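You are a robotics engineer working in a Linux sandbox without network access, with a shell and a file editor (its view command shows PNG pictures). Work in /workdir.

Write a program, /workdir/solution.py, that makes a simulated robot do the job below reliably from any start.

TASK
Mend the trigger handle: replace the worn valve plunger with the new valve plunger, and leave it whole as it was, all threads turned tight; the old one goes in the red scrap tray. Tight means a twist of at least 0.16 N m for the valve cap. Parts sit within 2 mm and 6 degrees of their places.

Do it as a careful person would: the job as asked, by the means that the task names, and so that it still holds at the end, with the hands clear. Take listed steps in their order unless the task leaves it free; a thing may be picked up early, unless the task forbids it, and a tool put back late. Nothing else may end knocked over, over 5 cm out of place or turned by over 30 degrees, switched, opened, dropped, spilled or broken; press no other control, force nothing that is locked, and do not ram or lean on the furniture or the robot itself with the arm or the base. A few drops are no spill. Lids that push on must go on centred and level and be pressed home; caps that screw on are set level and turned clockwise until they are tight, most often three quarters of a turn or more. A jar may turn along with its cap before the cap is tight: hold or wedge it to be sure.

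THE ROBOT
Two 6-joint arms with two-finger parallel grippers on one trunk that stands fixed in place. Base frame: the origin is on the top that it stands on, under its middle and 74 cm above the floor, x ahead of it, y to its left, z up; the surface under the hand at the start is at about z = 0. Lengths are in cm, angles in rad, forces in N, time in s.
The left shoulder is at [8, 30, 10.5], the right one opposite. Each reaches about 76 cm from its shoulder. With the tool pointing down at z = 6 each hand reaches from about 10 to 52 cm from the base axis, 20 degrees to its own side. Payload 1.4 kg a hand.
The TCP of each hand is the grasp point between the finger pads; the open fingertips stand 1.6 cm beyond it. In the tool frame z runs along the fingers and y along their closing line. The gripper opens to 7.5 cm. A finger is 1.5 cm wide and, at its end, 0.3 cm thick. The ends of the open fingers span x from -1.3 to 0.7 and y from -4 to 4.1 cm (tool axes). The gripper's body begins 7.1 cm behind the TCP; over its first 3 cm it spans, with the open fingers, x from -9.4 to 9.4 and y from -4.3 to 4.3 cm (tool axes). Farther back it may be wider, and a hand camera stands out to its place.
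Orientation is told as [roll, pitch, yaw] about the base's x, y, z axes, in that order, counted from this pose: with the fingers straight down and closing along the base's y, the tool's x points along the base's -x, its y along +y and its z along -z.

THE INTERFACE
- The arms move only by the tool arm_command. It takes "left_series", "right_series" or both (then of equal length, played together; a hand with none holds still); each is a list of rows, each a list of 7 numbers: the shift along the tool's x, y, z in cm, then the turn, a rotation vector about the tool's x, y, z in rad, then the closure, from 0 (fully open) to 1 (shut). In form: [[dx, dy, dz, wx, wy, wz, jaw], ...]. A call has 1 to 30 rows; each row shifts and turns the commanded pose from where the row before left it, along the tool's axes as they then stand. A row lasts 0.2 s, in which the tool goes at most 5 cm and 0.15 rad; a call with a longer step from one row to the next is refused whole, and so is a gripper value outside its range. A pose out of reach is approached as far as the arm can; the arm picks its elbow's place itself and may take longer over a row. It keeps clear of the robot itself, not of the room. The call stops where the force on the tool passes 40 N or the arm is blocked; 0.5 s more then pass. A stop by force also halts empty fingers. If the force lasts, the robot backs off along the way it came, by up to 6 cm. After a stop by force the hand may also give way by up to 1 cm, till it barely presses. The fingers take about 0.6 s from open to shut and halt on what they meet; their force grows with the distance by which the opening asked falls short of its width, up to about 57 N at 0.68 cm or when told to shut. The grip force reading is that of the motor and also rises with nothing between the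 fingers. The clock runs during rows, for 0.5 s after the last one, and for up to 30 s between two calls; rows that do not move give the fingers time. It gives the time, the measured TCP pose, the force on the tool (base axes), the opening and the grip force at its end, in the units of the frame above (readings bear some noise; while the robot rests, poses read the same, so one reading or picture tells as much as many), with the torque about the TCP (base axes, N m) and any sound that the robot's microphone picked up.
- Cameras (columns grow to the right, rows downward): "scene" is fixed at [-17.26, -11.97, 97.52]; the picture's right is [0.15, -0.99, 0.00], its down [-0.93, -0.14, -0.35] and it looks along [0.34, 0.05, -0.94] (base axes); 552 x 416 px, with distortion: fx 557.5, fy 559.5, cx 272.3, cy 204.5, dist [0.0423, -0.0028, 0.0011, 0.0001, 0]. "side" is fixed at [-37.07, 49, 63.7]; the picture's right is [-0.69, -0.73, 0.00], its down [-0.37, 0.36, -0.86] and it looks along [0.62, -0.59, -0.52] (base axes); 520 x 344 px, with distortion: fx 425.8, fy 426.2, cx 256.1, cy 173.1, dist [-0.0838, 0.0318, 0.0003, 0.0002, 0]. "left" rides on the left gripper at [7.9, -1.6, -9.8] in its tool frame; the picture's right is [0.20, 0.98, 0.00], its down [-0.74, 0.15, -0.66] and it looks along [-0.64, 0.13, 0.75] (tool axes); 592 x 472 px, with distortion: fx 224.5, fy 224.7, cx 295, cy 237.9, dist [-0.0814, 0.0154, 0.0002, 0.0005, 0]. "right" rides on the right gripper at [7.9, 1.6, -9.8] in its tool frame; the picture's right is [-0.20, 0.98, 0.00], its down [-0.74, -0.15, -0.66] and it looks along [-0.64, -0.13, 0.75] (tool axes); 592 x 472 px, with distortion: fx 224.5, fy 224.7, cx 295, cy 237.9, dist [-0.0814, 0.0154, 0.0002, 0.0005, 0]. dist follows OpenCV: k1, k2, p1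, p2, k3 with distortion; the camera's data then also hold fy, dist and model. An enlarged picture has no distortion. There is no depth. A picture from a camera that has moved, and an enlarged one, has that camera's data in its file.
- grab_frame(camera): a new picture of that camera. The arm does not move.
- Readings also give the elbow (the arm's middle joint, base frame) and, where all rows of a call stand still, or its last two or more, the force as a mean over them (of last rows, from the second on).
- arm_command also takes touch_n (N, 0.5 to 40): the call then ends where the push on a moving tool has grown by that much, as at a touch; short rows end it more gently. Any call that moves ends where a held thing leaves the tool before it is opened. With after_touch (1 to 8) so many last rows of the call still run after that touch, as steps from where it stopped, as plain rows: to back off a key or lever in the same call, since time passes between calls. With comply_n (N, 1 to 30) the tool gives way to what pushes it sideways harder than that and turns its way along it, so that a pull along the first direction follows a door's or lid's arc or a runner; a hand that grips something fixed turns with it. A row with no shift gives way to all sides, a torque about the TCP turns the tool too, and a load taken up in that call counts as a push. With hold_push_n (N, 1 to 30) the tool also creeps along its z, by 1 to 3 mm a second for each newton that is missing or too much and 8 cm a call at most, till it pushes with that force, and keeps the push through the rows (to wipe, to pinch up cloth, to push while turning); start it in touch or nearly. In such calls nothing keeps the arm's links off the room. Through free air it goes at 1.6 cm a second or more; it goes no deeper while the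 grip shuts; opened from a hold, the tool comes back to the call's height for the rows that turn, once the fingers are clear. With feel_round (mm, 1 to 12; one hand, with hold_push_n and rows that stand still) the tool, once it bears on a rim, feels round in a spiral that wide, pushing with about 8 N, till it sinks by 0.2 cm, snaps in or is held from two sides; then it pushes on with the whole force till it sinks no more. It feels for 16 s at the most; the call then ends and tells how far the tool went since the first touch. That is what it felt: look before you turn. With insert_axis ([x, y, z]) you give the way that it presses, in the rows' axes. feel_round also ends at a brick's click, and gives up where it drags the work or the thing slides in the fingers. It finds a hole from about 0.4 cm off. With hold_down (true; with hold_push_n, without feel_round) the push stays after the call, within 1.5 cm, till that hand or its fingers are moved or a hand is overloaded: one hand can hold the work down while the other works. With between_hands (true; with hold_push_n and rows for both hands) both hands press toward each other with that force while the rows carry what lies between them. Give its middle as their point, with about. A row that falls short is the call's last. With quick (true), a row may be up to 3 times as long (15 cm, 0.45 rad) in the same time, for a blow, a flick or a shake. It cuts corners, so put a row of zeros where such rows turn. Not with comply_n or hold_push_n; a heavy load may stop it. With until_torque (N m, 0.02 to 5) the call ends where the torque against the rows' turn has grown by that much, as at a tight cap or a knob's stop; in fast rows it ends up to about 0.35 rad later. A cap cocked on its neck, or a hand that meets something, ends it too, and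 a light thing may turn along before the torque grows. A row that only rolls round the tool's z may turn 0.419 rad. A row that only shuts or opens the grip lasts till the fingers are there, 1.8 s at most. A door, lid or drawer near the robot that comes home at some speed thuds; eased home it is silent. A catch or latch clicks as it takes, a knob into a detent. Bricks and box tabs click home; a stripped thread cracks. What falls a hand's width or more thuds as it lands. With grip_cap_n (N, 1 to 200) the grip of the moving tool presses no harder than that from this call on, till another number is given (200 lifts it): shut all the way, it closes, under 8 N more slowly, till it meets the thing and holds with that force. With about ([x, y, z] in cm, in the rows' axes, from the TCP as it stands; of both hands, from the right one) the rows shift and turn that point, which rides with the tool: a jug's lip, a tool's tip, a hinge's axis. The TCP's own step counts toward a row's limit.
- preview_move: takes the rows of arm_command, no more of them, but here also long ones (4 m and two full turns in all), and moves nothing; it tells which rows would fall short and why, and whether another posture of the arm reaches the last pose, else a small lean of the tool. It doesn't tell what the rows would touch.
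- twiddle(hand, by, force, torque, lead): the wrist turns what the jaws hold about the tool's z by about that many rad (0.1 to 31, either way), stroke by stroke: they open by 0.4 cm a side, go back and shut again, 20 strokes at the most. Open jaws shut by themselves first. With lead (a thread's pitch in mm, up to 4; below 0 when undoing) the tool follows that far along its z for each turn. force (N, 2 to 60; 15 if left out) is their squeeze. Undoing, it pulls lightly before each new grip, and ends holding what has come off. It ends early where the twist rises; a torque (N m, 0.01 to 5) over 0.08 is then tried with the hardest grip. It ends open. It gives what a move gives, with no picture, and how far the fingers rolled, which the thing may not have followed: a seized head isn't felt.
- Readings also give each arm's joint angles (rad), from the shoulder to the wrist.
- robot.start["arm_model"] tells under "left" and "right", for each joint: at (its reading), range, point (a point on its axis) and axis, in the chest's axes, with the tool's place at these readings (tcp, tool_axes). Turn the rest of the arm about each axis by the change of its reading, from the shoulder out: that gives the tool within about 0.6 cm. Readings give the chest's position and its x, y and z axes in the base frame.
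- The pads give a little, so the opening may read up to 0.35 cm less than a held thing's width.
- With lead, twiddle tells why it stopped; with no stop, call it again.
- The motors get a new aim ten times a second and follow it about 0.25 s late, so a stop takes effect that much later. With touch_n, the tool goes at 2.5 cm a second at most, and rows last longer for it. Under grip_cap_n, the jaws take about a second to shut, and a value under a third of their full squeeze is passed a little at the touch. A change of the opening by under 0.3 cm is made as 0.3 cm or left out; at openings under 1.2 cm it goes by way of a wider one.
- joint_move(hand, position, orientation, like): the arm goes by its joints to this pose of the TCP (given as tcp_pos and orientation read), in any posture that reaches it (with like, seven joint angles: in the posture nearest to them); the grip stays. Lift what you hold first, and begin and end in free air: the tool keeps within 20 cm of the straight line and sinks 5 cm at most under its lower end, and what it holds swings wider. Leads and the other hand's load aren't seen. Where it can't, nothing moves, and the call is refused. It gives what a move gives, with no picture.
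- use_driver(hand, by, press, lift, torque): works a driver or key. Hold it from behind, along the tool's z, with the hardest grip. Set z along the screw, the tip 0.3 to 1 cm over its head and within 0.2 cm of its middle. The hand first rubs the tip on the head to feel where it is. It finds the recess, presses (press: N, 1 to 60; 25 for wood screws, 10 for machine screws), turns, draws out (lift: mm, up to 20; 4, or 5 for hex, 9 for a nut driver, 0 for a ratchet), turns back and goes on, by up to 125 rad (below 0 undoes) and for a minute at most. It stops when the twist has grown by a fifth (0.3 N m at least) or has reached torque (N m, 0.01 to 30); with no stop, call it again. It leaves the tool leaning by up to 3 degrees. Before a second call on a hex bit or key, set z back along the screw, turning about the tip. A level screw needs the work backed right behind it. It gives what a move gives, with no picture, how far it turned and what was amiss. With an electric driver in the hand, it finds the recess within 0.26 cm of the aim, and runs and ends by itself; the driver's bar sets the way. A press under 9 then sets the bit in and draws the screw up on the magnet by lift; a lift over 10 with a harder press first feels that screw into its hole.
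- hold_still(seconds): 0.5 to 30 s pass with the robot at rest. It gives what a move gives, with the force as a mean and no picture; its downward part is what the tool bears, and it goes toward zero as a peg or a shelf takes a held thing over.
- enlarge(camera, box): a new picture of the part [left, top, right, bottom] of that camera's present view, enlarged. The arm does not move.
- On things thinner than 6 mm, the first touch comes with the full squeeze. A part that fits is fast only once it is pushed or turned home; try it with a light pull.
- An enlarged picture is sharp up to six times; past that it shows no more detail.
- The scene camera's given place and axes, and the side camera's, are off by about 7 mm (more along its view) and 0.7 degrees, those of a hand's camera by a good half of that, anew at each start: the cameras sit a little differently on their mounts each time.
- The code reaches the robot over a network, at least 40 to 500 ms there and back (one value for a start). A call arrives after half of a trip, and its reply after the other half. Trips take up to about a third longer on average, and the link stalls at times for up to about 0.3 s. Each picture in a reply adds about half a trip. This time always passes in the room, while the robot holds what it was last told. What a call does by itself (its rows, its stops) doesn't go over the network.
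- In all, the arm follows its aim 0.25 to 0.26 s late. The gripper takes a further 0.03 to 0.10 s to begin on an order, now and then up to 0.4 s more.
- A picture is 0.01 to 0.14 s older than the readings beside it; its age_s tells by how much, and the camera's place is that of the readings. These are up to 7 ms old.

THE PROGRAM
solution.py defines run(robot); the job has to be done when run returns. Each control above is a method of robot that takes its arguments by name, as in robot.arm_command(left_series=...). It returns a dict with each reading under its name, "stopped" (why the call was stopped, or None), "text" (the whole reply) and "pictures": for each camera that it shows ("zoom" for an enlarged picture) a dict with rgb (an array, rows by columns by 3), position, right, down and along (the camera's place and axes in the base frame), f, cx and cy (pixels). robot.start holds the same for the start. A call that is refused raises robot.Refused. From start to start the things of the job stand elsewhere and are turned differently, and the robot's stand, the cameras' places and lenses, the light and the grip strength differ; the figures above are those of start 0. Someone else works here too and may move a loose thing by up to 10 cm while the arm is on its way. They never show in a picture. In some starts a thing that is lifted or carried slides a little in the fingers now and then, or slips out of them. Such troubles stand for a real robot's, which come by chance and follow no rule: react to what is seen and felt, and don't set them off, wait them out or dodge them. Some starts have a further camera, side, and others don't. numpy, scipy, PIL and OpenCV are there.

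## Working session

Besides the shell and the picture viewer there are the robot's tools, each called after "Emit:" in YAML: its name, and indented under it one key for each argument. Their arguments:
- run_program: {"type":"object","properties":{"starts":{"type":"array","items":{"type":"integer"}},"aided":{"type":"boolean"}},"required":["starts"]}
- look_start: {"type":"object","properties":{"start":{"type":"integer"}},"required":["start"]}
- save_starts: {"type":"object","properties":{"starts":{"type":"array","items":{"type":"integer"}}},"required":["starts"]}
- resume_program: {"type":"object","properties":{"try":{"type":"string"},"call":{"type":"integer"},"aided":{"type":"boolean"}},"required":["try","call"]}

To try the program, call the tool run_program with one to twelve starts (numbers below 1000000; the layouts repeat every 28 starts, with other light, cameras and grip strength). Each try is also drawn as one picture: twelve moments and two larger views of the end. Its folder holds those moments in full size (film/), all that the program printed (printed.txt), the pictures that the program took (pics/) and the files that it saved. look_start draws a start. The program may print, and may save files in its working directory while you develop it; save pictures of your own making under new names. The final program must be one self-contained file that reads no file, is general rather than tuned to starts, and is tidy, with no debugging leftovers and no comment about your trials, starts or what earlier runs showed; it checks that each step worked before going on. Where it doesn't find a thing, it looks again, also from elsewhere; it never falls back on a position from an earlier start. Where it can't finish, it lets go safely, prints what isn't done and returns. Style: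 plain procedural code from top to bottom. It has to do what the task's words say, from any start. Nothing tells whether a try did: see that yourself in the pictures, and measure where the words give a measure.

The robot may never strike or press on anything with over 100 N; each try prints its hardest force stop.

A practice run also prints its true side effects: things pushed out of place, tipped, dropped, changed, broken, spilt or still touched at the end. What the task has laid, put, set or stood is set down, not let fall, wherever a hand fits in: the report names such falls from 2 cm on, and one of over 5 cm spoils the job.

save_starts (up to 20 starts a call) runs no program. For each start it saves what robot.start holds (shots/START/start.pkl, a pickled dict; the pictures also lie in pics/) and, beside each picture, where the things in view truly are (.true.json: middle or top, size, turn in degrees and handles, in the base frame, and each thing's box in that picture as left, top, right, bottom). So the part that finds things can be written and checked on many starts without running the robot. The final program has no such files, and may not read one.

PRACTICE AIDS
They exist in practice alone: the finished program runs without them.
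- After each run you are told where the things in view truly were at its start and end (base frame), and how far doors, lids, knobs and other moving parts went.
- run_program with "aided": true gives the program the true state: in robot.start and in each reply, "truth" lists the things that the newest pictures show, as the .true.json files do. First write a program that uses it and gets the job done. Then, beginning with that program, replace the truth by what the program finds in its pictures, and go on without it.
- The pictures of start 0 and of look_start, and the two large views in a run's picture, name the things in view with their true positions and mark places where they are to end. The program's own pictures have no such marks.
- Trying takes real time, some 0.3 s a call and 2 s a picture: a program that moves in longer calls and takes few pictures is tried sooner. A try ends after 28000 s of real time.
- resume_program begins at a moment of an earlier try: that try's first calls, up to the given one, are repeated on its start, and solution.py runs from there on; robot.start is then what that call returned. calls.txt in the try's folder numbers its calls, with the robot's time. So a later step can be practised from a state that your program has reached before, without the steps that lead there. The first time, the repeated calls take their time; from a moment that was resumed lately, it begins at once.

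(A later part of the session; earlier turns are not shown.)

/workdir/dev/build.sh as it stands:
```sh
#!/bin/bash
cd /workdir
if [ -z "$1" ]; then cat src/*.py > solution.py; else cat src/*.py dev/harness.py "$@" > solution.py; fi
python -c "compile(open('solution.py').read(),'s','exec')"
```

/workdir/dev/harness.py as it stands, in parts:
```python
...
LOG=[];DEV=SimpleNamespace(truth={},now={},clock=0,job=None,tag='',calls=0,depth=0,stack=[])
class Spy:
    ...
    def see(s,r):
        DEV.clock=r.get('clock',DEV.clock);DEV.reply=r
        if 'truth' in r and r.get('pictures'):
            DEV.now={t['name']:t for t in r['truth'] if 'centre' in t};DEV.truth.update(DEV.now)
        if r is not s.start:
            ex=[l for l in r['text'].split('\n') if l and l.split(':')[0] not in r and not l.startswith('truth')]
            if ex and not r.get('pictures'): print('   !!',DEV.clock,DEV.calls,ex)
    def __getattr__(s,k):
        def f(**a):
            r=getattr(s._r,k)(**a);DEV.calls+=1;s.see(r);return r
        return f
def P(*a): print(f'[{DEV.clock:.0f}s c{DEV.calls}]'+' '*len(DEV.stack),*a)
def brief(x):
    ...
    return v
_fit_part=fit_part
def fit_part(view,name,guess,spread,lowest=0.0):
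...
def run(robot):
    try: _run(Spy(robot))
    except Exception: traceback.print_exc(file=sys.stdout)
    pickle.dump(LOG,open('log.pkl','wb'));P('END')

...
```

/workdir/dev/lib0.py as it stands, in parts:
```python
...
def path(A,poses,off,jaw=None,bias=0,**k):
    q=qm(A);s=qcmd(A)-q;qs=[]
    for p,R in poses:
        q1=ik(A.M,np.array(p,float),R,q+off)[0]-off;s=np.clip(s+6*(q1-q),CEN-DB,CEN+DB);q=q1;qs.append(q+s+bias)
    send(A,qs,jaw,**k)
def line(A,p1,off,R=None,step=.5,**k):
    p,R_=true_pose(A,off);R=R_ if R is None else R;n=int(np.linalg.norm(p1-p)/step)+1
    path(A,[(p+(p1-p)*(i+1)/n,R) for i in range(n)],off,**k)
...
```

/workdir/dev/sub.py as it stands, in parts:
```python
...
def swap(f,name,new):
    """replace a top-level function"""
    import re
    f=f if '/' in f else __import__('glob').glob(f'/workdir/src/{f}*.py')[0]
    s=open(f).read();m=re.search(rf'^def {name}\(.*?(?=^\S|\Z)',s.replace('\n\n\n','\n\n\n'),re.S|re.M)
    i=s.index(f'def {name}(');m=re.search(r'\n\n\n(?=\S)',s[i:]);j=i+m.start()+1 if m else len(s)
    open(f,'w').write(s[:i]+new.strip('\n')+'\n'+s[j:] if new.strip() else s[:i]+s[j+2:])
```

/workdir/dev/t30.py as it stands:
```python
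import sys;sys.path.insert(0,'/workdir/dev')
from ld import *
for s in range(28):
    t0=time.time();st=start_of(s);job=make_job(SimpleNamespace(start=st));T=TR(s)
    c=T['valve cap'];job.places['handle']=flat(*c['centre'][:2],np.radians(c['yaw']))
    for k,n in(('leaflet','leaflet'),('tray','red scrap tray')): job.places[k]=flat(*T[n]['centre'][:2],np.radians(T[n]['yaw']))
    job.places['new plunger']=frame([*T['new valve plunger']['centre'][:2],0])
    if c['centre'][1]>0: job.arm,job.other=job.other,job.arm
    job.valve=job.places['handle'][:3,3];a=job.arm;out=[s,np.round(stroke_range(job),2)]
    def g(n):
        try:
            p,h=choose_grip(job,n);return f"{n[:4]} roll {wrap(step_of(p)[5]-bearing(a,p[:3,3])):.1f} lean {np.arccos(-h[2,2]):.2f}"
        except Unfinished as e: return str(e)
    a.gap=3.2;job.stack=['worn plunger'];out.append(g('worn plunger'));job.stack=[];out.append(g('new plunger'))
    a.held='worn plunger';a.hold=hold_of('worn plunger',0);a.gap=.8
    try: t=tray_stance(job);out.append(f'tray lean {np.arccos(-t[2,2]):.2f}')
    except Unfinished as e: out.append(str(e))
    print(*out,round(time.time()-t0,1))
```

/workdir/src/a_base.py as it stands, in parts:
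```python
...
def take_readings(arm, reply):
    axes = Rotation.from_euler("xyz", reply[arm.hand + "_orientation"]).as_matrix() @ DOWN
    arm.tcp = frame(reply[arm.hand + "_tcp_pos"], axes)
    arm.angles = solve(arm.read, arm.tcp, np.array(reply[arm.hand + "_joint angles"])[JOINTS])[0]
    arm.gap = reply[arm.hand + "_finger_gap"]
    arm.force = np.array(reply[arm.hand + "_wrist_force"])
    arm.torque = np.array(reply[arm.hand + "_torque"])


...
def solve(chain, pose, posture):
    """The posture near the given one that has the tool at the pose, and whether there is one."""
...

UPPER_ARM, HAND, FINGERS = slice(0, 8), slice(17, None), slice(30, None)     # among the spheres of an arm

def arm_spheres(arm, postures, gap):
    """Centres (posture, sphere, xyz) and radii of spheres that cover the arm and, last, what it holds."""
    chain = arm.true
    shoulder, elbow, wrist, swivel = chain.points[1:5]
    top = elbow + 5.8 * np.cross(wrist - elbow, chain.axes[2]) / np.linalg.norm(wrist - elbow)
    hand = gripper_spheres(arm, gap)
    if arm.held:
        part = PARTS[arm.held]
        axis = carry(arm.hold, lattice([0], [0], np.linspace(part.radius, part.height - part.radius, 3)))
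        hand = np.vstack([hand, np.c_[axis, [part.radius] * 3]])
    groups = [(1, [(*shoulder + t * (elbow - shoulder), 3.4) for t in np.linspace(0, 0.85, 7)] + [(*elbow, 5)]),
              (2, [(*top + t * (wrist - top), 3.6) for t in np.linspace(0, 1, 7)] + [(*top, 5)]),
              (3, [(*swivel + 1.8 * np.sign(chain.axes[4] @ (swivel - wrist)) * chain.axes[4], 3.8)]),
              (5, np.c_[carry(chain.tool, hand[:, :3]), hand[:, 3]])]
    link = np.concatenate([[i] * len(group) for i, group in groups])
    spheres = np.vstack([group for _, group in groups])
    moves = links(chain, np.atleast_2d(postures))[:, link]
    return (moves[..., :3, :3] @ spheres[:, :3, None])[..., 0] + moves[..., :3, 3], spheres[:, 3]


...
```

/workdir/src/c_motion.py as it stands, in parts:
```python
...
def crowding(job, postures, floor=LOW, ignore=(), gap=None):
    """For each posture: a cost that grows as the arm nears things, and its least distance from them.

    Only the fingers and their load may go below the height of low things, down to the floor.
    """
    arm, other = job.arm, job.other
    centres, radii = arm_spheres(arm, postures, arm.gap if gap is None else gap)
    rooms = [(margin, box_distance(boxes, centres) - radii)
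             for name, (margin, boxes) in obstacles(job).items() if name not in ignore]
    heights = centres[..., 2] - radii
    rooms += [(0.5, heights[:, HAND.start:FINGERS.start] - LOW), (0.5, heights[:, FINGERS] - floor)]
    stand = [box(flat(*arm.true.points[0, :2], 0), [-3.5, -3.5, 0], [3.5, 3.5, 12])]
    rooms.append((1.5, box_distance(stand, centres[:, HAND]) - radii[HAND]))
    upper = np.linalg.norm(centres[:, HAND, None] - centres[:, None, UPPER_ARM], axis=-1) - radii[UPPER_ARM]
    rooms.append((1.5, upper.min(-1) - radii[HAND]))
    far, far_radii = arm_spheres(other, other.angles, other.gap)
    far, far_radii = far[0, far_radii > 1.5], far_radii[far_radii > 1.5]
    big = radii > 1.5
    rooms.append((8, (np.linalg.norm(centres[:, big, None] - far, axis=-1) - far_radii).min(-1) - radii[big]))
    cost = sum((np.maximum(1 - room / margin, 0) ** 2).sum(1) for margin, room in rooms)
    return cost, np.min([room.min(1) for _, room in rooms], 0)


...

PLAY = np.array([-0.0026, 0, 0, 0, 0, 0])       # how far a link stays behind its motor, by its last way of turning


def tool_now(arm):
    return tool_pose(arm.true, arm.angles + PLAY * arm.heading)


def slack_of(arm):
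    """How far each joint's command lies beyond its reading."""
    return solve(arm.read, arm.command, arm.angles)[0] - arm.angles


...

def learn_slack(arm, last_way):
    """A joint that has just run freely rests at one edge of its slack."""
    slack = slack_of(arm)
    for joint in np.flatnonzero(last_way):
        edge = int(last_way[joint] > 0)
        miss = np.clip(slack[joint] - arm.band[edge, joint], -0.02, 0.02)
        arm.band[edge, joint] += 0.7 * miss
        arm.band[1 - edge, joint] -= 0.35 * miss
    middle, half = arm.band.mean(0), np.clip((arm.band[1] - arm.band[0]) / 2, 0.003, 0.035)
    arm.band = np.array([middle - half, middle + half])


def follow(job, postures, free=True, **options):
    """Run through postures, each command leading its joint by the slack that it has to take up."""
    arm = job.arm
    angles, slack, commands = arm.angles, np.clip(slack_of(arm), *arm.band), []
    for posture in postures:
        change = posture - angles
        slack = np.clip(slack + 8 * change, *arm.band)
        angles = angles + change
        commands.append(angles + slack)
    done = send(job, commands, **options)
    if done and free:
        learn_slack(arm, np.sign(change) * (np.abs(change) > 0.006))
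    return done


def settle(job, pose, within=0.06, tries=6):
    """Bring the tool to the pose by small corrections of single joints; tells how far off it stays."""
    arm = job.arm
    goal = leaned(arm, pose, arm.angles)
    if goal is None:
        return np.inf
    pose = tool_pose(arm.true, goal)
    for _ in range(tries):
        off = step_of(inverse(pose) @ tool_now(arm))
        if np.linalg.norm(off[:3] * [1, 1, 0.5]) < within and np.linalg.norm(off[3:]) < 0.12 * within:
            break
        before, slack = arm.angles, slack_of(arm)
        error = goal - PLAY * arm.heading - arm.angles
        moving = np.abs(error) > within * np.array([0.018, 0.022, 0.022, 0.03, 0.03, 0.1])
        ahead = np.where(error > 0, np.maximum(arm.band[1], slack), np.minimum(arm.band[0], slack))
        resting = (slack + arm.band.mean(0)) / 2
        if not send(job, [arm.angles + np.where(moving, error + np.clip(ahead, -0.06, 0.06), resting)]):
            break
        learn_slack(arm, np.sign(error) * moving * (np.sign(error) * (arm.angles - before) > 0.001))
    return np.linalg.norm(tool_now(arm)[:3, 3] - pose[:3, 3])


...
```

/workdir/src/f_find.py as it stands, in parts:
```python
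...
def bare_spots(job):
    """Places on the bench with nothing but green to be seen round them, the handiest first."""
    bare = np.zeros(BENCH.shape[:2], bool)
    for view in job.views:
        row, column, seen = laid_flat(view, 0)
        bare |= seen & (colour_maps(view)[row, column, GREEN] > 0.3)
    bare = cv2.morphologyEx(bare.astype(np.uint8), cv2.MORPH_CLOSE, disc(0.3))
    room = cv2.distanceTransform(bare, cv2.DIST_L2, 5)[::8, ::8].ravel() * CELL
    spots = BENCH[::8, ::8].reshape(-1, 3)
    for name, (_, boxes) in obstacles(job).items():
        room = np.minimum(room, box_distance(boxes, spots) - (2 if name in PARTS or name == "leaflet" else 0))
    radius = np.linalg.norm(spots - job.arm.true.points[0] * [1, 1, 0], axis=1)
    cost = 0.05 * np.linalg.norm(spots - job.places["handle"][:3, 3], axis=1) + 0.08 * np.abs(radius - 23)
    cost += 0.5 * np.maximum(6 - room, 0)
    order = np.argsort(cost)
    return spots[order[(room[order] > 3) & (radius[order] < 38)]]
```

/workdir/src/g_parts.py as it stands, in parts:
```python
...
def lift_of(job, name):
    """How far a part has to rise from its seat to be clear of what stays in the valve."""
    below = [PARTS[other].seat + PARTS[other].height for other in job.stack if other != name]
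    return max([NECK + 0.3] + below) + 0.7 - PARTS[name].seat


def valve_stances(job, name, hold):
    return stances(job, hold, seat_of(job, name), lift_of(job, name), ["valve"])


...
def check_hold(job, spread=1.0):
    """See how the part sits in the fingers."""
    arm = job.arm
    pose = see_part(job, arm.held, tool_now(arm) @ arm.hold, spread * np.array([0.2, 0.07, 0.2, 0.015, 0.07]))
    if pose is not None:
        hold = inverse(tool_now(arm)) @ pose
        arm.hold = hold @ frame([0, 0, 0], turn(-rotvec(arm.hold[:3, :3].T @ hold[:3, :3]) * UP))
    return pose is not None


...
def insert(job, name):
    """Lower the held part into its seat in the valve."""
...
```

View /workdir/dev/m.png

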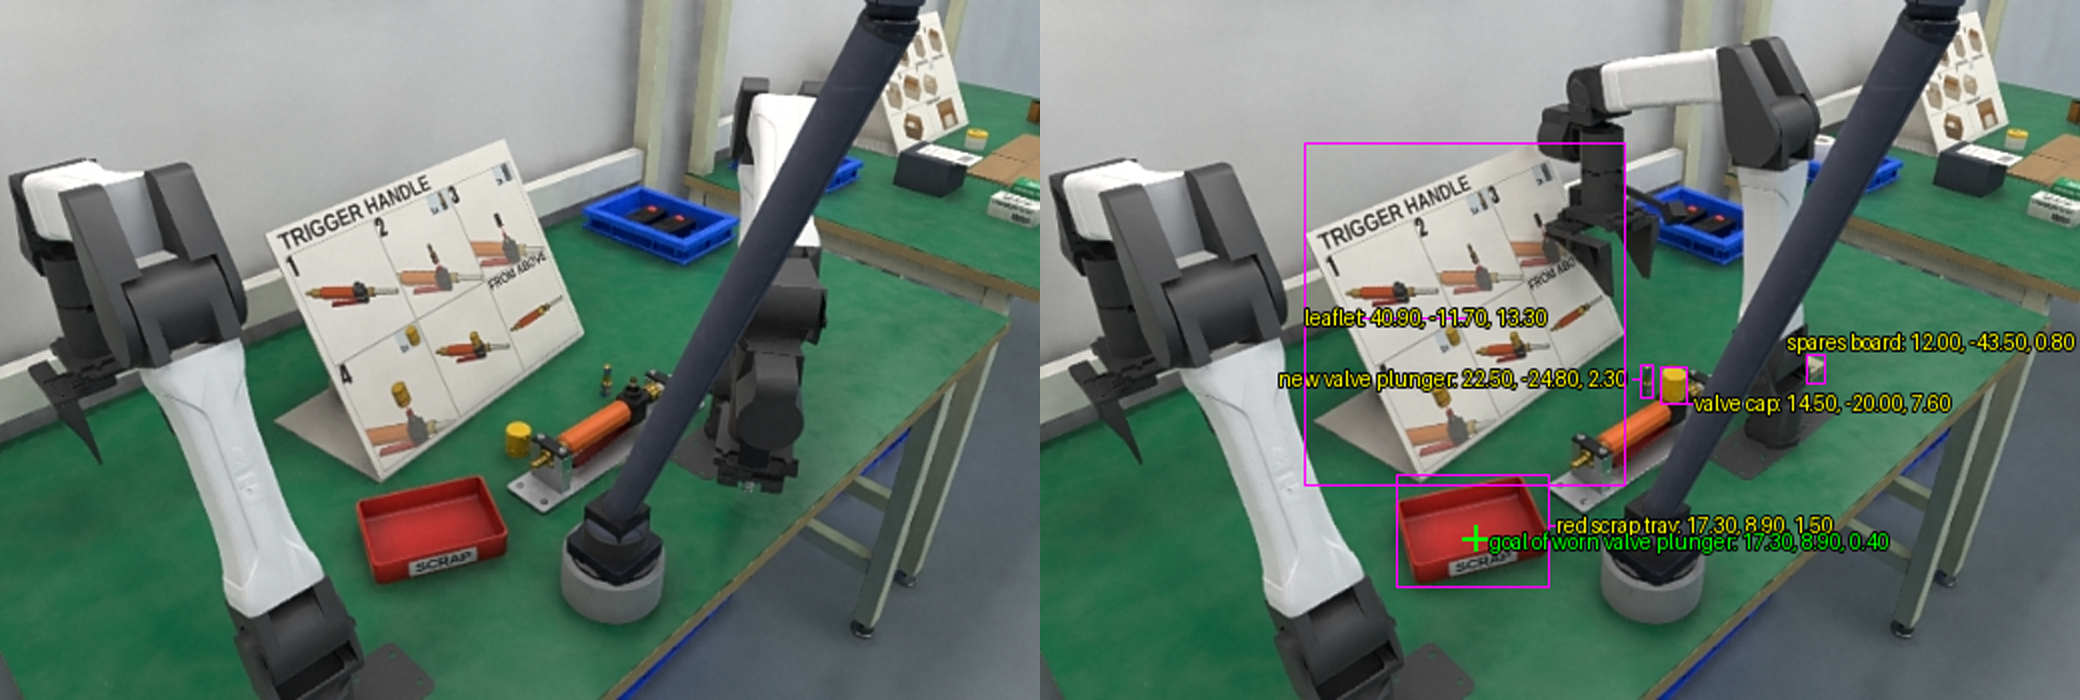

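```bash
cd /workdir; python - <<'E'
import sys;sys.path.insert(0,'dev');from sub import *
sub('a','UPPER_ARM, HAND, FINGERS = slice(0, 8), slice(17, None), slice(30, None)     # among the spheres of an arm',
 '# Where these are among the spheres of an arm.\nSHOULDER, UPPER_ARM, HAND, FINGERS = slice(0, 3), slice(2, 10), slice(19, None), slice(32, None)')
sub('a','''    groups = [(1, [(*shoulder + t * (elbow''','''    groups = [(1, [(*shoulder + side * chain.axes[1], 2) for side in (-3.5, 3.5)]),
              (1, [(*shoulder + t * (elbow''')
sub('a','''    arm.angles = solve(arm.read''','''    arm.reading = {key: reply[arm.hand + name] for key, name in
                   (("position", "_tcp_pos"), ("orientation", "_orientation"), ("like", "_joint angles"))}
    arm.angles = solve(arm.read''')
sub('c','''    upper = np.linalg.norm(centres[:, HAND, None] - centres[:, None, UPPER_ARM], axis=-1) - radii[UPPER_ARM]
    rooms.append((1.5, upper.min(-1) - radii[HAND]))
''','''    apart = np.linalg.norm(centres[:, HAND, None] - centres[:, None, :UPPER_ARM.stop], axis=-1) - radii[HAND, None]
    rooms += [(1.5, (apart[..., UPPER_ARM] - radii[UPPER_ARM]).min(-1)), (1.2, apart[..., SHOULDER].min(-1) - 5.9)]
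''')
sub('c','''    centres, radii = arm_spheres(arm, postures, arm.gap if gap is None else gap)
''','''    centres, radii = arm_spheres(arm, postures, arm.gap if gap is None else gap)
    if arm.held in ignore:
        centres, radii = centres[:, :-3], radii[:-3]
''')
swap('c','learn_slack','''
def learn_slack(job, last_way):
    """A joint that has just run freely rests at one edge of its slack.

    More slack than a joint can have means that the robot has shifted the command; that is then set anew.
    """
    arm, slack = job.arm, slack_of(job.arm)
    if (np.abs(slack) > MOST_SLACK).any():
        note(job, job.robot.joint_move(hand=arm.hand, **arm.reading))
        arm.command = arm.tcp
        return
    for joint in np.flatnonzero(last_way):
        edge = int(last_way[joint] > 0)
        miss = np.clip(slack[joint] - arm.band[edge, joint], -0.02, 0.02)
        arm.band[edge, joint] += 0.7 * miss
        arm.band[1 - edge, joint] -= 0.35 * miss
    middle, half = arm.band.mean(0), np.clip((arm.band[1] - arm.band[0]) / 2, 0.003, 0.035)
    arm.band = np.array([middle - half, middle + half])
''')
sub('c','learn_slack(arm, np.sign(change)','learn_slack(job, np.sign(change)')
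sub('c','learn_slack(arm, np.sign(error)','learn_slack(job, np.sign(error)')
sub('c','''its last way of turning
''','''its last way of turning
MOST_SLACK = np.array([0.04, 0.11, 0.09, 0.05, 0.04, 0.045])
''')
sub('g','lift_of(job, name), ["valve"])','lift_of(job, name), ["valve", name])')
sub('g','[0.2, 0.07, 0.2, 0.015, 0.07]','[0.15, 0.07, 0.15, 0.01, 0.025]')
sub('f','(radius[order] < 38)','(np.abs(radius[order] - 27) < 11)')
sub('dev/harness.py',"r=getattr(s._r,k)(**a);DEV.calls+=1;s.see(r);return r","r=getattr(s._r,k)(**a);DEV.calls+=1;s.see(r)\n            if k=='joint_move': P('RESYNC')\n            return r")
sub('dev/harness.py',"and not l.startswith('truth')","and not l.startswith('truth') and 'joints allow' not in l")
sub('dev/harness.py',"_fit_part=fit_part","""MOVES=[];_note=note
def note(job,reply):
    a=job.arm;before=a.angles;cmd=a.command
    try: return _note(job,reply)
    finally: MOVES.append(dict(tag='/'.join(DEV.stack),clock=DEV.clock,call=DEV.calls,before=before,q=a.angles,slack=slack_of(a),band=a.band.copy(),F=a.force,T=a.torque,gap=a.gap,held=a.held,tool=tool_now(a)))
_fit_part=fit_part""")
sub('dev/harness.py',"pickle.dump(LOG,open('log.pkl','wb'));","pickle.dump(LOG,open('log.pkl','wb'));pickle.dump(MOVES,open('moves.pkl','wb'));")
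E
python dev/t30.py 2>/dev/null| awk 'NR==1||NR==6||NR==10||NR==13||NR==17||NR==28'; dev/build.sh dev/none.py
```

```text
0 [-1.5  1.5] worn roll -0.2 lean 0.00 new  roll -0.2 lean 0.00 tray lean 0.00 0.3
5 [-1.5  1.5] worn roll 0.2 lean 0.00 new  roll 1.2 lean 0.15 tray lean 0.00 1.2
9 [-1.5  1.5] worn roll -0.2 lean 0.00 new  roll -1.0 lean 0.00 tray lean 0.00 0.4
12 [0.15 1.5 ] worn roll 0.0 lean 0.45 new  roll -0.6 lean 0.00 tray lean 0.48 4.7
16 [-1.5  1.5] worn roll 0.6 lean 0.00 new  roll -1.0 lean 0.00 tray lean 0.26 3.1
27 [-1.5  1.5] worn roll 0.2 lean 0.00 new  roll 0.0 lean 0.00 tray lean 0.00 0.3
```

Emit:
run_program:
  starts: [0,22,13,18]
  aided: true

```text
start 0: the program ran to its end; ended at 626 s after 369 calls; force stops 0; side effects: none; picture: runs/017_start0/film.png
truly, at the start (base frame, cm): new valve plunger middle [22.5, -24.8, 2.3], turned 138.0 degrees; valve cap middle [14.5, -20.0, 7.6], turned -90.0 degrees; red scrap tray top [17.3, 8.9, 0.4], turned -115.0 degrees; leaflet middle [40.9, -11.7, 13.3], turned -81.0 degrees; spares board middle [12.0, -43.5, 0.8], turned -90.0 degrees; red scrap tray middle [17.3, 8.9, 1.5], turned -115.0 degrees
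truly, at the end (base frame, cm): new valve plunger middle [14.5, -20.0, 6.3], turned -163.0 degrees; valve spring middle [14.5, -20.0, 7.5], turned 3.0 degrees; valve cap middle [14.5, -20.0, 7.6], turned -173.0 degrees; worn valve plunger middle [18.4, 8.8, 2.7], turned -117.0 degrees; red scrap tray top [17.3, 8.9, 0.4], turned -115.0 degrees; leaflet middle [40.9, -11.7, 13.3], turned -81.0 degrees; spares board middle [12.0, -43.5, 0.8], turned -90.0 degrees; red scrap tray middle [17.3, 8.9, 1.5], turned -115.0 degrees
True tcp [ 14.09 -19.83   8.87] tilt[ 0.2 -0.2] slack [-19 -11  15   4 -20  -3] gap 2.89
[569s c340]  roll_round 5.92 -0.81 -1.35 0.03 -> True tcp [ 14.14 -19.8    8.88] tilt[ 0.5 -0. ] slack [-25 -10  18   9 -20  22] gap 2.89
[576s c342]  roll_round 6.00 -1.35 1.35 -> True tcp [ 14.45 -19.82   8.88] tilt[ 0.2 -0.2] slack [ -1 -24  18  13  -1 -42] gap 4.8
[576s c342]  settle 0.12 3 -> 0.12 tcp [ 14.45 -19.82   8.88] tilt[ 0.2 -0.2] slack [ -1 -24  18  13  -1 -42] gap 4.8
[580s c344]  roll_round 5.90 1.35 0.81 0.03 -> True tcp [ 14.28 -19.74   8.78] tilt[-0.4 -1. ] slack [-22  -4 -15 -24 -16  43] gap 2.89
[581s c345]  roll_round 5.90 0.81 0.27 0.03 -> True tcp [ 14.27 -19.92   8.77] tilt[-0.3 -1.2] slack [-21  -2 -17 -26 -21  34] gap 2.92
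[583s c346]  roll_round 5.90 0.27 -0.27 0.03 -> True tcp [ 14.31 -19.68   8.8 ] tilt[0.3 0.3] slack [-20 -20  16   1 -15  29] gap 2.89
[585s c347]  roll_round 5.90 -0.27 -0.81 0.03 -> True tcp [ 14.3  -19.79   8.84] tilt[0.6 0.3] slack [-23 -15  18  16 -19  42] gap 2.89
[587s c348]  roll_round 5.90 -0.81 -1.35 0.03 -> True tcp [ 14.29 -19.85   8.84] tilt[1.  0.1] slack [-20  -8  15  15 -24  25] gap 2.92
[593s c350]  roll_round 6.00 -1.35 1.35 -> True tcp [ 14.44 -19.88   8.96] tilt[0.5 0.1] slack [ -5 -18  17  12  -4 -43] gap 4.84
[596s c353]  settle 0.12 3 -> 0.19 tcp [ 14.43 -19.68   9.02] tilt[0.3 0.5] slack [ -9 -18  18   1 -21 -19] gap 4.84
[600s c355]  roll_round 5.90 1.35 0.81 0.03 -> True tcp [ 14.29 -19.73   8.98] tilt[ 0.1 -0.6] slack [-26  -2  -9 -28  -6  40] gap 2.89
[601s c356]  roll_round 5.90 0.81 0.27 0.03 -> True tcp [ 14.39 -19.24   8.97] tilt[0.3 0.9] slack [-27   1  -6  -8 -17  34] gap 2.89
[604s c357]  roll_round 5.90 0.27 -0.27 0.03 -> False tcp [ 15.75 -18.23   8.98] tilt[4.5 3.4] slack [0 0 0 0 0 0] gap 0.0
[606s c358]  roll_round 5.90 -0.27 -0.81 0.03 -> True tcp [ 15.84 -18.49   9.03] tilt[4.2 3.7] slack [ -5  -3  28  83 -22  19] gap 0.0
[608s c359]  roll_round 5.90 -0.81 -1.35 0.03 -> True tcp [ 16.08 -18.83   9.06] tilt[4.8 2.8] slack [  0  -3  27  83 -32  15] gap 0.0
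[614s c361]  roll_round 6.00 -1.35 1.35 -> True tcp [ 14.28 -19.97   8.97] tilt[-0.4  0.3] slack [  4  -8  16   4  15 -24] gap 4.8
[616s c363]  settle 0.12 3 -> 0.12 tcp [ 14.35 -19.92   8.9 ] tilt[ 0.  -0.2] slack [  9  11   3 -22  20   2] gap 4.8
[620s c365]  roll_round 5.90 1.35 0.81 0.03 -> True tcp [ 14.4  -20.04   8.83] tilt[-0.2 -0.7] slack [-14  10 -18 -34  11  60] gap 2.92
[624s c368] screw_down  -> 24.84 
[626s c369] END

start 22: the program ran to its end; ended at 566 s after 287 calls; force stops 0; side effects: none; picture: runs/017_start22/film.png
truly, at the start (base frame, cm): new valve plunger middle [22.1, 18.3, 2.3], turned 93.0 degrees; valve cap middle [14.5, 20.0, 7.6], turned -90.0 degrees; red scrap tray top [10.9, 48.0, 0.4], turned -99.0 degrees; leaflet middle [40.4, 25.1, 13.3], turned -90.0 degrees; plain trigger housing middle [46.9, -30.9, 2.3], turned -91.0 degrees; returns bench stock tray middle [50.0, -31.0, 2.3], turned -89.0 degrees; plain trigger housing middle [53.1, -30.8, 2.3], turned -86.0 degrees; red scrap tray middle [10.9, 48.0, 1.5], turned -99.0 degrees; spares board middle [12.0, -3.5, 0.8], turned -90.0 degrees
truly, at the end (base frame, cm): new valve plunger middle [14.5, 20.0, 6.3], turned 80.0 degrees; valve spring middle [14.5, 20.0, 7.5], turned 12.0 degrees; valve cap middle [14.5, 20.0, 7.6], turned -26.0 degrees; worn valve plunger middle [11.6, 48.6, 2.7], turned 21.0 degrees; red scrap tray top [10.9, 48.0, 0.4], turned -99.0 degrees; plain trigger housing middle [46.9, -30.9, 2.3], turned -91.0 degrees; returns bench stock tray middle [50.0, -31.0, 2.3], turned -89.0 degrees; plain trigger housing middle [53.1, -30.8, 2.3], turned -86.0 degrees; leaflet middle [40.4, 25.1, 13.3], turned -90.0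 degrees; spares board middle [12.0, -3.5, 0.8], turned -90.0 degrees; red scrap tray middle [10.9, 48.0, 1.5], turned -99.0 degrees
62]  settle 0.12 3 -> 0.11 tcp [14.39 19.87  9.06] tilt[-0.1  0.2] slack [  0  -1   4   4 -19  -3] gap 4.79
[516s c264]  roll_round 6.12 1.50 1.00 0.03 -> True tcp [14.42 19.74  9.06] tilt[-0.4 -0.1] slack [  4   6 -14 -12 -13 -27] gap 2.88
[518s c265]  roll_round 6.10 1.00 0.50 0.03 -> True tcp [14.42 19.72  9.01] tilt[-0.3  0.1] slack [  2   4 -14 -11  -4 -28] gap 2.88
[520s c266]  roll_round 6.09 0.50 0.00 0.03 -> True tcp [14.37 19.69  8.99] tilt[-0.3 -0.1] slack [  1   8 -15  -9 -11 -31] gap 2.88
[522s c267]  roll_round 6.07 0.00 -0.50 0.03 -> True tcp [14.31 19.79  8.95] tilt[-0.3  0.1] slack [  3 -12  15   7  -4 -38] gap 2.88
[524s c268]  roll_round 6.05 -0.50 -1.00 0.03 -> True tcp [14.3  19.8   8.94] tilt[-0.3 -0. ] slack [  3  -9  15   7  -5 -34] gap 2.88
[525s c269]  roll_round 6.04 -1.00 -1.50 0.03 -> True tcp [14.31 19.8   9.  ] tilt[-0.1  0. ] slack [ -1 -10  18   6   5 -39] gap 2.88
[533s c271]  roll_round 6.12 -1.50 1.50 -> True tcp [14.4  19.86  8.94] tilt[0.2 0.3] slack [-5 -6 11 12  8 16] gap 4.79
[533s c271]  settle 0.12 3 -> 0.12 tcp [14.4  19.86  8.94] tilt[0.2 0.3] slack [-5 -6 11 12  8 16] gap 4.79
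[537s c273]  roll_round 6.02 1.50 1.00 0.03 -> True tcp [14.41 19.74  8.91] tilt[-0.7 -0.1] slack [  9   3 -15 -12  -9 -25] gap 2.92
[539s c274]  roll_round 6.01 1.00 0.50 0.03 -> True tcp [14.42 19.73  8.87] tilt[-0.3  0.1] slack [  3   5 -15 -10  -3 -27] gap 2.92
[540s c275]  roll_round 5.99 0.50 0.00 0.03 -> True tcp [14.37 19.7   8.85] tilt[-0.4  0.1] slack [  3   2 -13 -11 -10 -34] gap 2.92
[542s c276]  roll_round 5.97 0.00 -0.50 0.03 -> True tcp [14.35 19.79  8.83] tilt[-0.4  0.3] slack [  4 -16  14   9  -4 -35] gap 2.92
[544s c277]  roll_round 5.96 -0.50 -1.00 0.03 -> True tcp [14.32 19.79  8.82] tilt[-0.6  0.1] slack [  7 -15  15   8  -4 -30] gap 2.92
[546s c278]  roll_round 5.94 -1.00 -1.50 0.03 -> True tcp [14.33 19.79  8.82] tilt[-0.1  0. ] slack [  0 -10  13  12   5 -38] gap 2.92
[553s c280]  roll_round 6.03 -1.50 1.50 -> True tcp [14.35 19.82  8.94] tilt[0.2 0.3] slack [-10  -6  13   9   8  16] gap 4.82
[553s c280]  settle 0.12 3 -> 0.03 tcp [14.35 19.82  8.94] tilt[0.2 0.3] slack [-10  -6  13   9   8  16] gap 4.82
[557s c282]  roll_round 5.93 1.50 1.00 0.03 -> True tcp [14.31 19.72  8.96] tilt[-0.8 -0.1] slack [  6   4 -10 -20  -9 -30] gap 2.92
[559s c283]  roll_round 5.91 1.00 0.50 0.03 -> True tcp [14.42 19.72  8.9 ] tilt[-0.2  0.1] slack [ 12   9 -13 -15  -6 -67] gap 2.92
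[564s c286] screw_down  -> 19.00 
[566s c287] END

start 13: the program ran to its end; ended at 441 s after 242 calls; force stops 0; side effects: th spring is still touched; picture: runs/017_start13/film.png
truly, at the start (base frame, cm): new valve plunger middle [45.1, -22.8, 2.3], turned -139.0 degrees; valve cap middle [39.2, -24.4, 7.6], turned 135.0 degrees; red scrap tray top [60.5, -31.2, 0.4], turned 98.0 degrees; red scrap tray middle [60.5, -31.2, 1.5], turned 98.0 degrees; leaflet middle [24.3, -55.1, 13.3], turned 140.0 degrees; spares board middle [24.4, -6.0, 0.8], turned 135.0 degrees
truly, at the end (base frame, cm): new valve plunger middle [39.2, -24.4, 6.3], turned -140.0 degrees; valve spring middle [38.9, -24.1, 11.4], turned 143.0 degrees; valve cap middle [12.3, -8.4, 1.6], turned -122.0 degrees; worn valve plunger middle [59.7, -32.0, 1.1], turned 76.0 degrees; red scrap tray top [60.5, -31.2, 0.4], turned 98.0 degrees; red scrap tray middle [60.5, -31.2, 1.5], turned 98.0 degrees; spares board middle [24.4, -6.0, 0.8], turned 135.0 degrees; leaflet middle [24.3, -55.1, 13.3], turned 140.0 degrees
oot [ 39.12 -24.04   7.69] tilt[-0.3 -0. ]
[391s c209]  stir 1.56 -> 1.49 tcp [ 39.   -24.03  10.99] tilt[-4.6 -2.8] slack [ -4   4  19 -24 -13  -7] gap 1.25 foot [ 39.12 -24.04   7.69] tilt[-0.3 -0. ]
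[396s c211]  travel  -> None tcp [ 39.06 -23.87  12.32] tilt[-5.4  2.4] slack [ -8  20 -22  -8 -16  18] gap 1.25 foot [ 39.08 -23.97   9.02] tilt[0.4 0.2]
[396s c212]  fit spring share 0.51 n 32 at [ 39.05 -23.97   9.01] tilt[0.3 0. ] d [-0.03  0.01 -0.01] TRUE [38.7, -24.0, 11.0] tilt 4 z [9.7, 12.4]
[402s c217]  settle 0.05 -> 0.05 tcp [ 39.17 -24.03  12.13] tilt[-5.   2.3] slack [ -2 -11   8   8  -6   2] gap 1.25 foot [ 39.18 -24.13   8.82] tilt[-0.1  0.1]
[409s c222]  lower 2.60 -0.40 -> 1.64 tcp [ 39.17 -23.97  11.14] tilt[-4.7  2.6] slack [  4 -17  21 -18 -12  17] gap 1.25 foot [ 39.2  -24.06   7.84] tilt[-0.5 -0.2]
[413s c224]   lower 1.19 0.94 -> 1.56 tcp [ 39.1  -24.02  11.07] tilt[-5.   2.5] slack [ -1  20  25 -25   7  13] gap 1.25 foot [ 39.12 -24.11   7.76] tilt[-0.2 -0.1]
[417s c226]   lower 1.19 0.94 -> 1.56 tcp [ 38.85 -24.02  11.07] tilt[-5.3  2.4] slack [ -2  21  15 -27  12   1] gap 1.25 foot [ 38.85 -24.12   7.76] tilt[0.1 0.1]
[417s c226]  stir 1.64 -> 1.56 tcp [ 38.85 -24.02  11.07] tilt[-5.3  2.4] slack [ -2  21  15 -27  12   1] gap 1.25 foot [ 38.85 -24.12   7.76] tilt[0.1 0.1]
[420s c228]  travel  -> None tcp [ 39.07 -24.04  12.69] tilt[-5.2  2.4] slack [ -4  26 -22  11  11 -20] gap 1.25 foot [ 39.07 -24.14   9.38] tilt[-0.   0.1]
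[420s c229]  fit spring share 0.54 n 33 at [ 39.08 -24.13   9.39] tilt[-0.3  0. ] d [0.   0.02 0.01] TRUE [38.7, -24.1, 11.4] tilt 4 z [10.0, 12.8]
[424s c232]  settle 0.05 -> 0.07 tcp [ 39.14 -24.    12.04] tilt[-5.7  2.3] slack [  6 -26 -15   0  12  -6] gap 1.25 foot [ 39.12 -24.09   8.74] tilt[0.2 0.1]
[431s c237]  lower 2.60 -0.40 -> 1.59 tcp [ 39.27 -24.02  11.09] tilt[-5.2  2.3] slack [ -4  -1  25 -23  11 -11] gap 1.25 foot [ 39.28 -24.1    7.79] tilt[-0.3  0. ]
[435s c239]   lower 1.14 0.89 -> 1.60 tcp [ 39.17 -23.99  11.1 ] tilt[-5.   2.3] slack [ -3  -7  26 -27  11  12] gap 1.25 foot [ 39.18 -24.08   7.8 ] tilt[-0.5  0.1]
[439s c241]   lower 1.14 0.89 -> 1.59 tcp [ 39.04 -24.04  11.09] tilt[-5.6  2.3] slack [ -4  -7  28 -35  12  17] gap 1.25 foot [ 39.02 -24.13   7.79] tilt[0.1 0. ]
[439s c241]  stir 1.59 -> 1.59 tcp [ 39.04 -24.04  11.09] tilt[-5.6  2.3] slack [ -4  -7  28 -35  12  17] gap 1.25 foot [ 39.02 -24.13   7.79] tilt[0.1 0. ]
Not done: the spring would not go into its seat
[441s c242] END

start 18: the program ran to its end; ended at 535 s after 322 calls; force stops 0; side effects: none; picture: runs/017_start18/film.png
truly, at the start (base frame, cm): new valve plunger middle [52.1, 31.3, 2.3], turned -6.0 degrees; valve cap middle [39.2, 24.4, 7.6], turned 45.0 degrees; red scrap tray top [38.4, 4.0, 0.4], turned 59.0 degrees; spares board middle [57.6, 39.2, 0.8], turned 45.0 degrees; leaflet middle [27.3, 52.6, 13.3], turned 30.0 degrees; red scrap tray middle [38.4, 4.0, 1.5], turned 59.0 degrees
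truly, at the end (base frame, cm): new valve plunger middle [39.2, 24.4, 6.3], turned 52.0 degrees; valve spring middle [39.2, 24.4, 7.5], turned 63.0 degrees; valve cap middle [39.2, 24.4, 7.6], turned 47.0 degrees; worn valve plunger middle [38.3, 4.8, 2.7], turned 17.0 degrees; red scrap tray top [38.4, 4.0, 0.4], turned 59.0 degrees; red scrap tray middle [38.4, 4.0, 1.5], turned 59.0 degrees; spares board middle [57.6, 39.2, 0.8], turned 45.0 degrees; leaflet middle [27.3, 52.6, 13.3], turned 30.0 degrees
1.50 1.00 0.03 -> True tcp [39.22 24.25  8.99] tilt[-0.4 -0.4] slack [  2   9 -17  10 -16 -29] gap 2.88
[489s c299]  roll_round 6.10 1.00 0.50 0.03 -> True tcp [39.21 24.32  8.98] tilt[-0.2  0.1] slack [  0  11 -17  11   5 -34] gap 2.88
[491s c300]  roll_round 6.09 0.50 0.00 0.03 -> True tcp [39.2  24.27  8.98] tilt[-0.2 -0.1] slack [  1  13 -18  13 -13 -28] gap 2.88
[492s c301]  roll_round 6.07 0.00 -0.50 0.03 -> True tcp [39.3  24.25  8.99] tilt[ 0.6 -0.1] slack [ -1 -23  15  -7   2 -26] gap 2.88
[494s c302]  roll_round 6.05 -0.50 -1.00 0.03 -> True tcp [39.29 24.16  8.93] tilt[ 0.6 -0.4] slack [ -1 -23  14  -6  -8 -26] gap 2.88
[496s c303]  roll_round 6.04 -1.00 -1.50 0.03 -> True tcp [39.29 24.18  8.91] tilt[ 0.4 -0.3] slack [ -1 -27  18  -9  13 -28] gap 2.88
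[503s c305]  roll_round 6.12 -1.50 1.50 -> True tcp [39.1  24.22  9.01] tilt[0.1 0.4] slack [ -8 -24  14 -16   4  25] gap 4.8
[503s c305]  settle 0.12 3 -> 0.03 tcp [39.1  24.22  9.01] tilt[0.1 0.4] slack [ -8 -24  14 -16   4  25] gap 4.8
[507s c307]  roll_round 6.02 1.50 1.00 0.03 -> True tcp [39.19 24.2   9.  ] tilt[-0.1 -0.4] slack [  1  17 -22  13 -15 -36] gap 2.88
[508s c308]  roll_round 6.01 1.00 0.50 0.03 -> True tcp [39.17 24.29  9.  ] tilt[-0.4  0.1] slack [  0  10 -12   5   7 -31] gap 2.88
[510s c309]  roll_round 5.99 0.50 0.00 0.03 -> True tcp [39.14 24.26  8.99] tilt[0.  0.1] slack [ -1  16 -20  12  -5 -32] gap 2.88
[511s c310]  roll_round 5.97 0.00 -0.50 0.03 -> True tcp [39.22 24.18  8.96] tilt[ 0.1 -0.2] slack [ -1 -27  22 -18 -17 -30] gap 2.88
[513s c311]  roll_round 5.96 -0.50 -1.00 0.03 -> True tcp [39.25 24.29  8.92] tilt[ 0.7 -0.3] slack [  2 -19  11  -6   2 -29] gap 2.88
[514s c312]  roll_round 5.94 -1.00 -1.50 0.03 -> True tcp [39.29 24.26  8.91] tilt[ 0.4 -0.2] slack [  0 -26  21 -12  10 -36] gap 2.88
[522s c314]  roll_round 6.03 -1.50 1.50 -> True tcp [39.18 24.3   8.97] tilt[0.1 0.3] slack [ -4 -26  19 -18   6  26] gap 4.8
[522s c314]  settle 0.12 3 -> 0.11 tcp [39.18 24.3   8.97] tilt[0.1 0.3] slack [ -4 -26  19 -18   6  26] gap 4.8
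[526s c316]  roll_round 5.93 1.50 1.00 0.03 -> True tcp [39.22 24.22  8.9 ] tilt[-0.2 -0.4] slack [  2  14 -19  10 -15 -39] gap 2.92
[527s c317]  roll_round 5.91 1.00 0.50 0.03 -> True tcp [39.34 24.33  8.91] tilt[0.3 0. ] slack [  4  18 -22  18   7 -50] gap 2.88
[529s c318]  roll_round 5.90 0.50 0.00 0.03 -> True tcp [39.08 24.23  8.9 ] tilt[-0.1  0. ] slack [  2  16 -21  11  -5 -60] gap 2.88
[533s c321] screw_down  -> 19.50 
[535s c322] END
```

```bash
cd /workdir; python - <<'E'
import sys;sys.path.insert(0,'dev');from sub import *
sub('dev/harness.py',"def P(*a): print(f'[{DEV.clock:.0f}s c{DEV.calls}]'+' '*len(DEV.stack),*a)","TRACE=open('trace.txt','w');_print=print\ndef P(*a): _print(f'[{DEV.clock:.0f}s c{DEV.calls}]'+' '*len(DEV.stack),*a,file=TRACE,flush=True)\ndef print(*a,**k): _print(*a,**k);P(*a)")
sub('dev/harness.py',"print('   !!',DEV.clock,DEV.calls,ex)","P('   !!',ex)")
E
grep -n "RESYNC\|!!" runs/017_start*/printed.txt | cut -c1-230; grep -n "> \(take\|insert\|screw\|park\|scrap\)\|fit " runs/017_start13/printed.txt | cut -c1-190 | head -48
```

```text
15:[37s c20]   fit new plunger share 0.96 n 162 at [ 44.89 -22.37  -0.14] tilt[ 0.8 -0.5] d [ 0.12 -0.07 -0.14] TRUE [45.1, -22.8, 2.3] tilt 0 z [0.0, 4.5]
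41:[168s c69]  fit cap share 0.65 n 63 at [ 39.17 -24.1    9.65] tilt[-0.  -0.3] d [-0.02  0.06  0.03] TRUE [39.3, -24.4, 11.2] tilt 1 z [9.6, 12.9]
43:[168s c69] > park cap
46:[173s c72]  fit cap share 0.57 n 55 at [11.96 -7.96  5.23] tilt[0.3 0.3] d [ 0.02  0.01 -0.04] TRUE [12.2, -8.1, 6.5] tilt 1 z [4.9, 8.2]
50:[189s c82] > take_from_valve spring
53:[209s c94]   fit spring share 0.81 n 51 at [ 39.43 -24.     9.02] tilt[-3.6 -0.9] d [ 0.27  0.08 -0.14] TRUE [39.3, -24.3, 10.4] tilt 1 z [9.1, 11.8]
56:[209s c94] > park spring
59:[215s c97]  fit spring share 0.86 n 61 at [ 22.09 -20.21   5.57] tilt[-2.6  2. ] d [ 0.1  -0.22  0.15] TRUE [22.2, -20.4, 6.9] tilt 4 z [5.5, 8.2]
63:[233s c108] > take_from_valve worn plunger
66:[250s c116]   fit worn plunger share 0.78 n 93 at [ 39.11 -24.09   7.87] tilt[0.6 0.3] d [0.09 0.03 0.02] TRUE [39.3, -24.4, 10.2] tilt 1 z [7.9, 12.4]
69:[250s c116] > scrap worn plunger
73:[268s c125] > take_from_bench new plunger
75:[273s c128]   fit new plunger share 0.97 n 163 at [ 44.87 -22.42  -0.05] tilt[ 0.9 -0.5] d [-0.02 -0.05  0.09] TRUE [45.1, -22.8, 2.3] tilt 0 z [0.0, 4.5]
77:[276s c130]   fit new plunger share 0.98 n 164 at [ 45.08 -22.4    0.06] tilt[ 0.7 -0.5] d [0.21 0.02 0.11] TRUE [45.1, -22.8, 2.3] tilt 0 z [0.0, 4.5]
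80:[288s c138]   fit new plunger share 0.94 n 119 at [ 44.9  -22.62   4.83] tilt[1.1 0.4] d [ 0.    0.   -0.06] TRUE [45.1, -22.8, 7.2] tilt 1 z [4.9, 9.5]
83:[288s c138] > insert new plunger
85:[292s c140]  fit new plunger share 0.95 n 121 at [ 39.13 -23.92   8.3 ] tilt[-0.8 -0.2] d [ 0.01 -0.   -0.03] TRUE [39.2, -24.2, 10.6] tilt 2 z [8.3, 12.9]
89:[321s c163] > take_from_bench spring
91:[325s c166]   fit spring share 0.89 n 102 at [ 21.97 -19.84  -0.33] tilt[ 0.4 -1.9] d [-0.05  0.2  -0.27] TRUE [22.2, -20.4, 1.3] tilt 0 z [0.0, 2.6]
93:[328s c168]   fit spring share 0.83 n 95 at [ 22.33 -19.67  -0.33] tilt[ 0.2 -1.9] d [0.36 0.18 0.  ] TRUE [22.2, -20.4, 1.3] tilt 0 z [0.0, 2.6]
96:[338s c173]   fit spring share 0.87 n 55 at [ 22.39 -19.41   4.69] tilt[-1.5 -4.3] d [ 0.18  0.2  -0.28] TRUE [22.2, -20.3, 6.6] tilt 1 z [5.3, 7.9]
99:[338s c173] > insert spring
101:[342s c175]  fit spring share 0.79 n 50 at [ 39.02 -24.2    9.  ] tilt[-0.9  0. ] d [ 0.05  0.   -0.06] TRUE [38.6, -24.6, 11.2] tilt 4 z [9.8, 12.6]
108:[368s c193]  fit spring share 0.77 n 48 at [ 38.84 -24.15   9.23] tilt[ 0.1 -0. ] d [ 0.01  0.01 -0.01] TRUE [38.5, -24.7, 11.2] tilt 5 z [9.9, 12.6]
115:[396s c212]  fit spring share 0.51 n 32 at [ 39.05 -23.97   9.01] tilt[0.3 0. ] d [-0.03  0.01 -0.01] TRUE [38.7, -24.0, 11.0] tilt 4 z [9.7, 12.4]
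122:[420s c229]  fit spring share 0.54 n 33 at [ 39.08 -24.13   9.39] tilt[-0.3  0. ] d [0.   0.02 0.01] TRUE [38.7, -24.1, 11.4] tilt 4 z [10.0, 12.8]
```

```bash
cd /workdir; python - <<'E'
import pickle,numpy as np,matplotlib
E
python - <<'E'
import pickle,numpy as np,cv2
im=np.full((4*330,1800,3),255,np.uint8)
for k,s in enumerate((0,22,13,18)):
    M=pickle.load(open(f'/workdir/runs/017_start{s}/moves.pkl','rb'))
    for j,(jj,col) in enumerate(((0,(255,0,0)),(4,(0,160,0)),(5,(0,0,255)))):
        y0=k*330+55+j*110;cv2.line(im,(0,y0),(1800,y0),(200,200,200))
        for d in (-20,20): cv2.line(im,(0,y0+d),(1800,y0+d),(235,235,235))
        for m in M: cv2.circle(im,(int(m['clock']*2.8),int(y0-m['slack'][jj]*1e3)),2,col,-1)
    last=''
    for m in M:
        t=m['tag'].split('/')[0]
        if t!=last: cv2.putText(im,t[:9],(int(m['clock']*2.8),k*330+12),0,.4,(0,0,0));last=t
cv2.imwrite('/workdir/dev/m.png',im)
E
```

```text
Traceback (most recent call last):
  File "<stdin>", line 1, in <module>
ModuleNotFoundError: No module named 'matplotlib'
```

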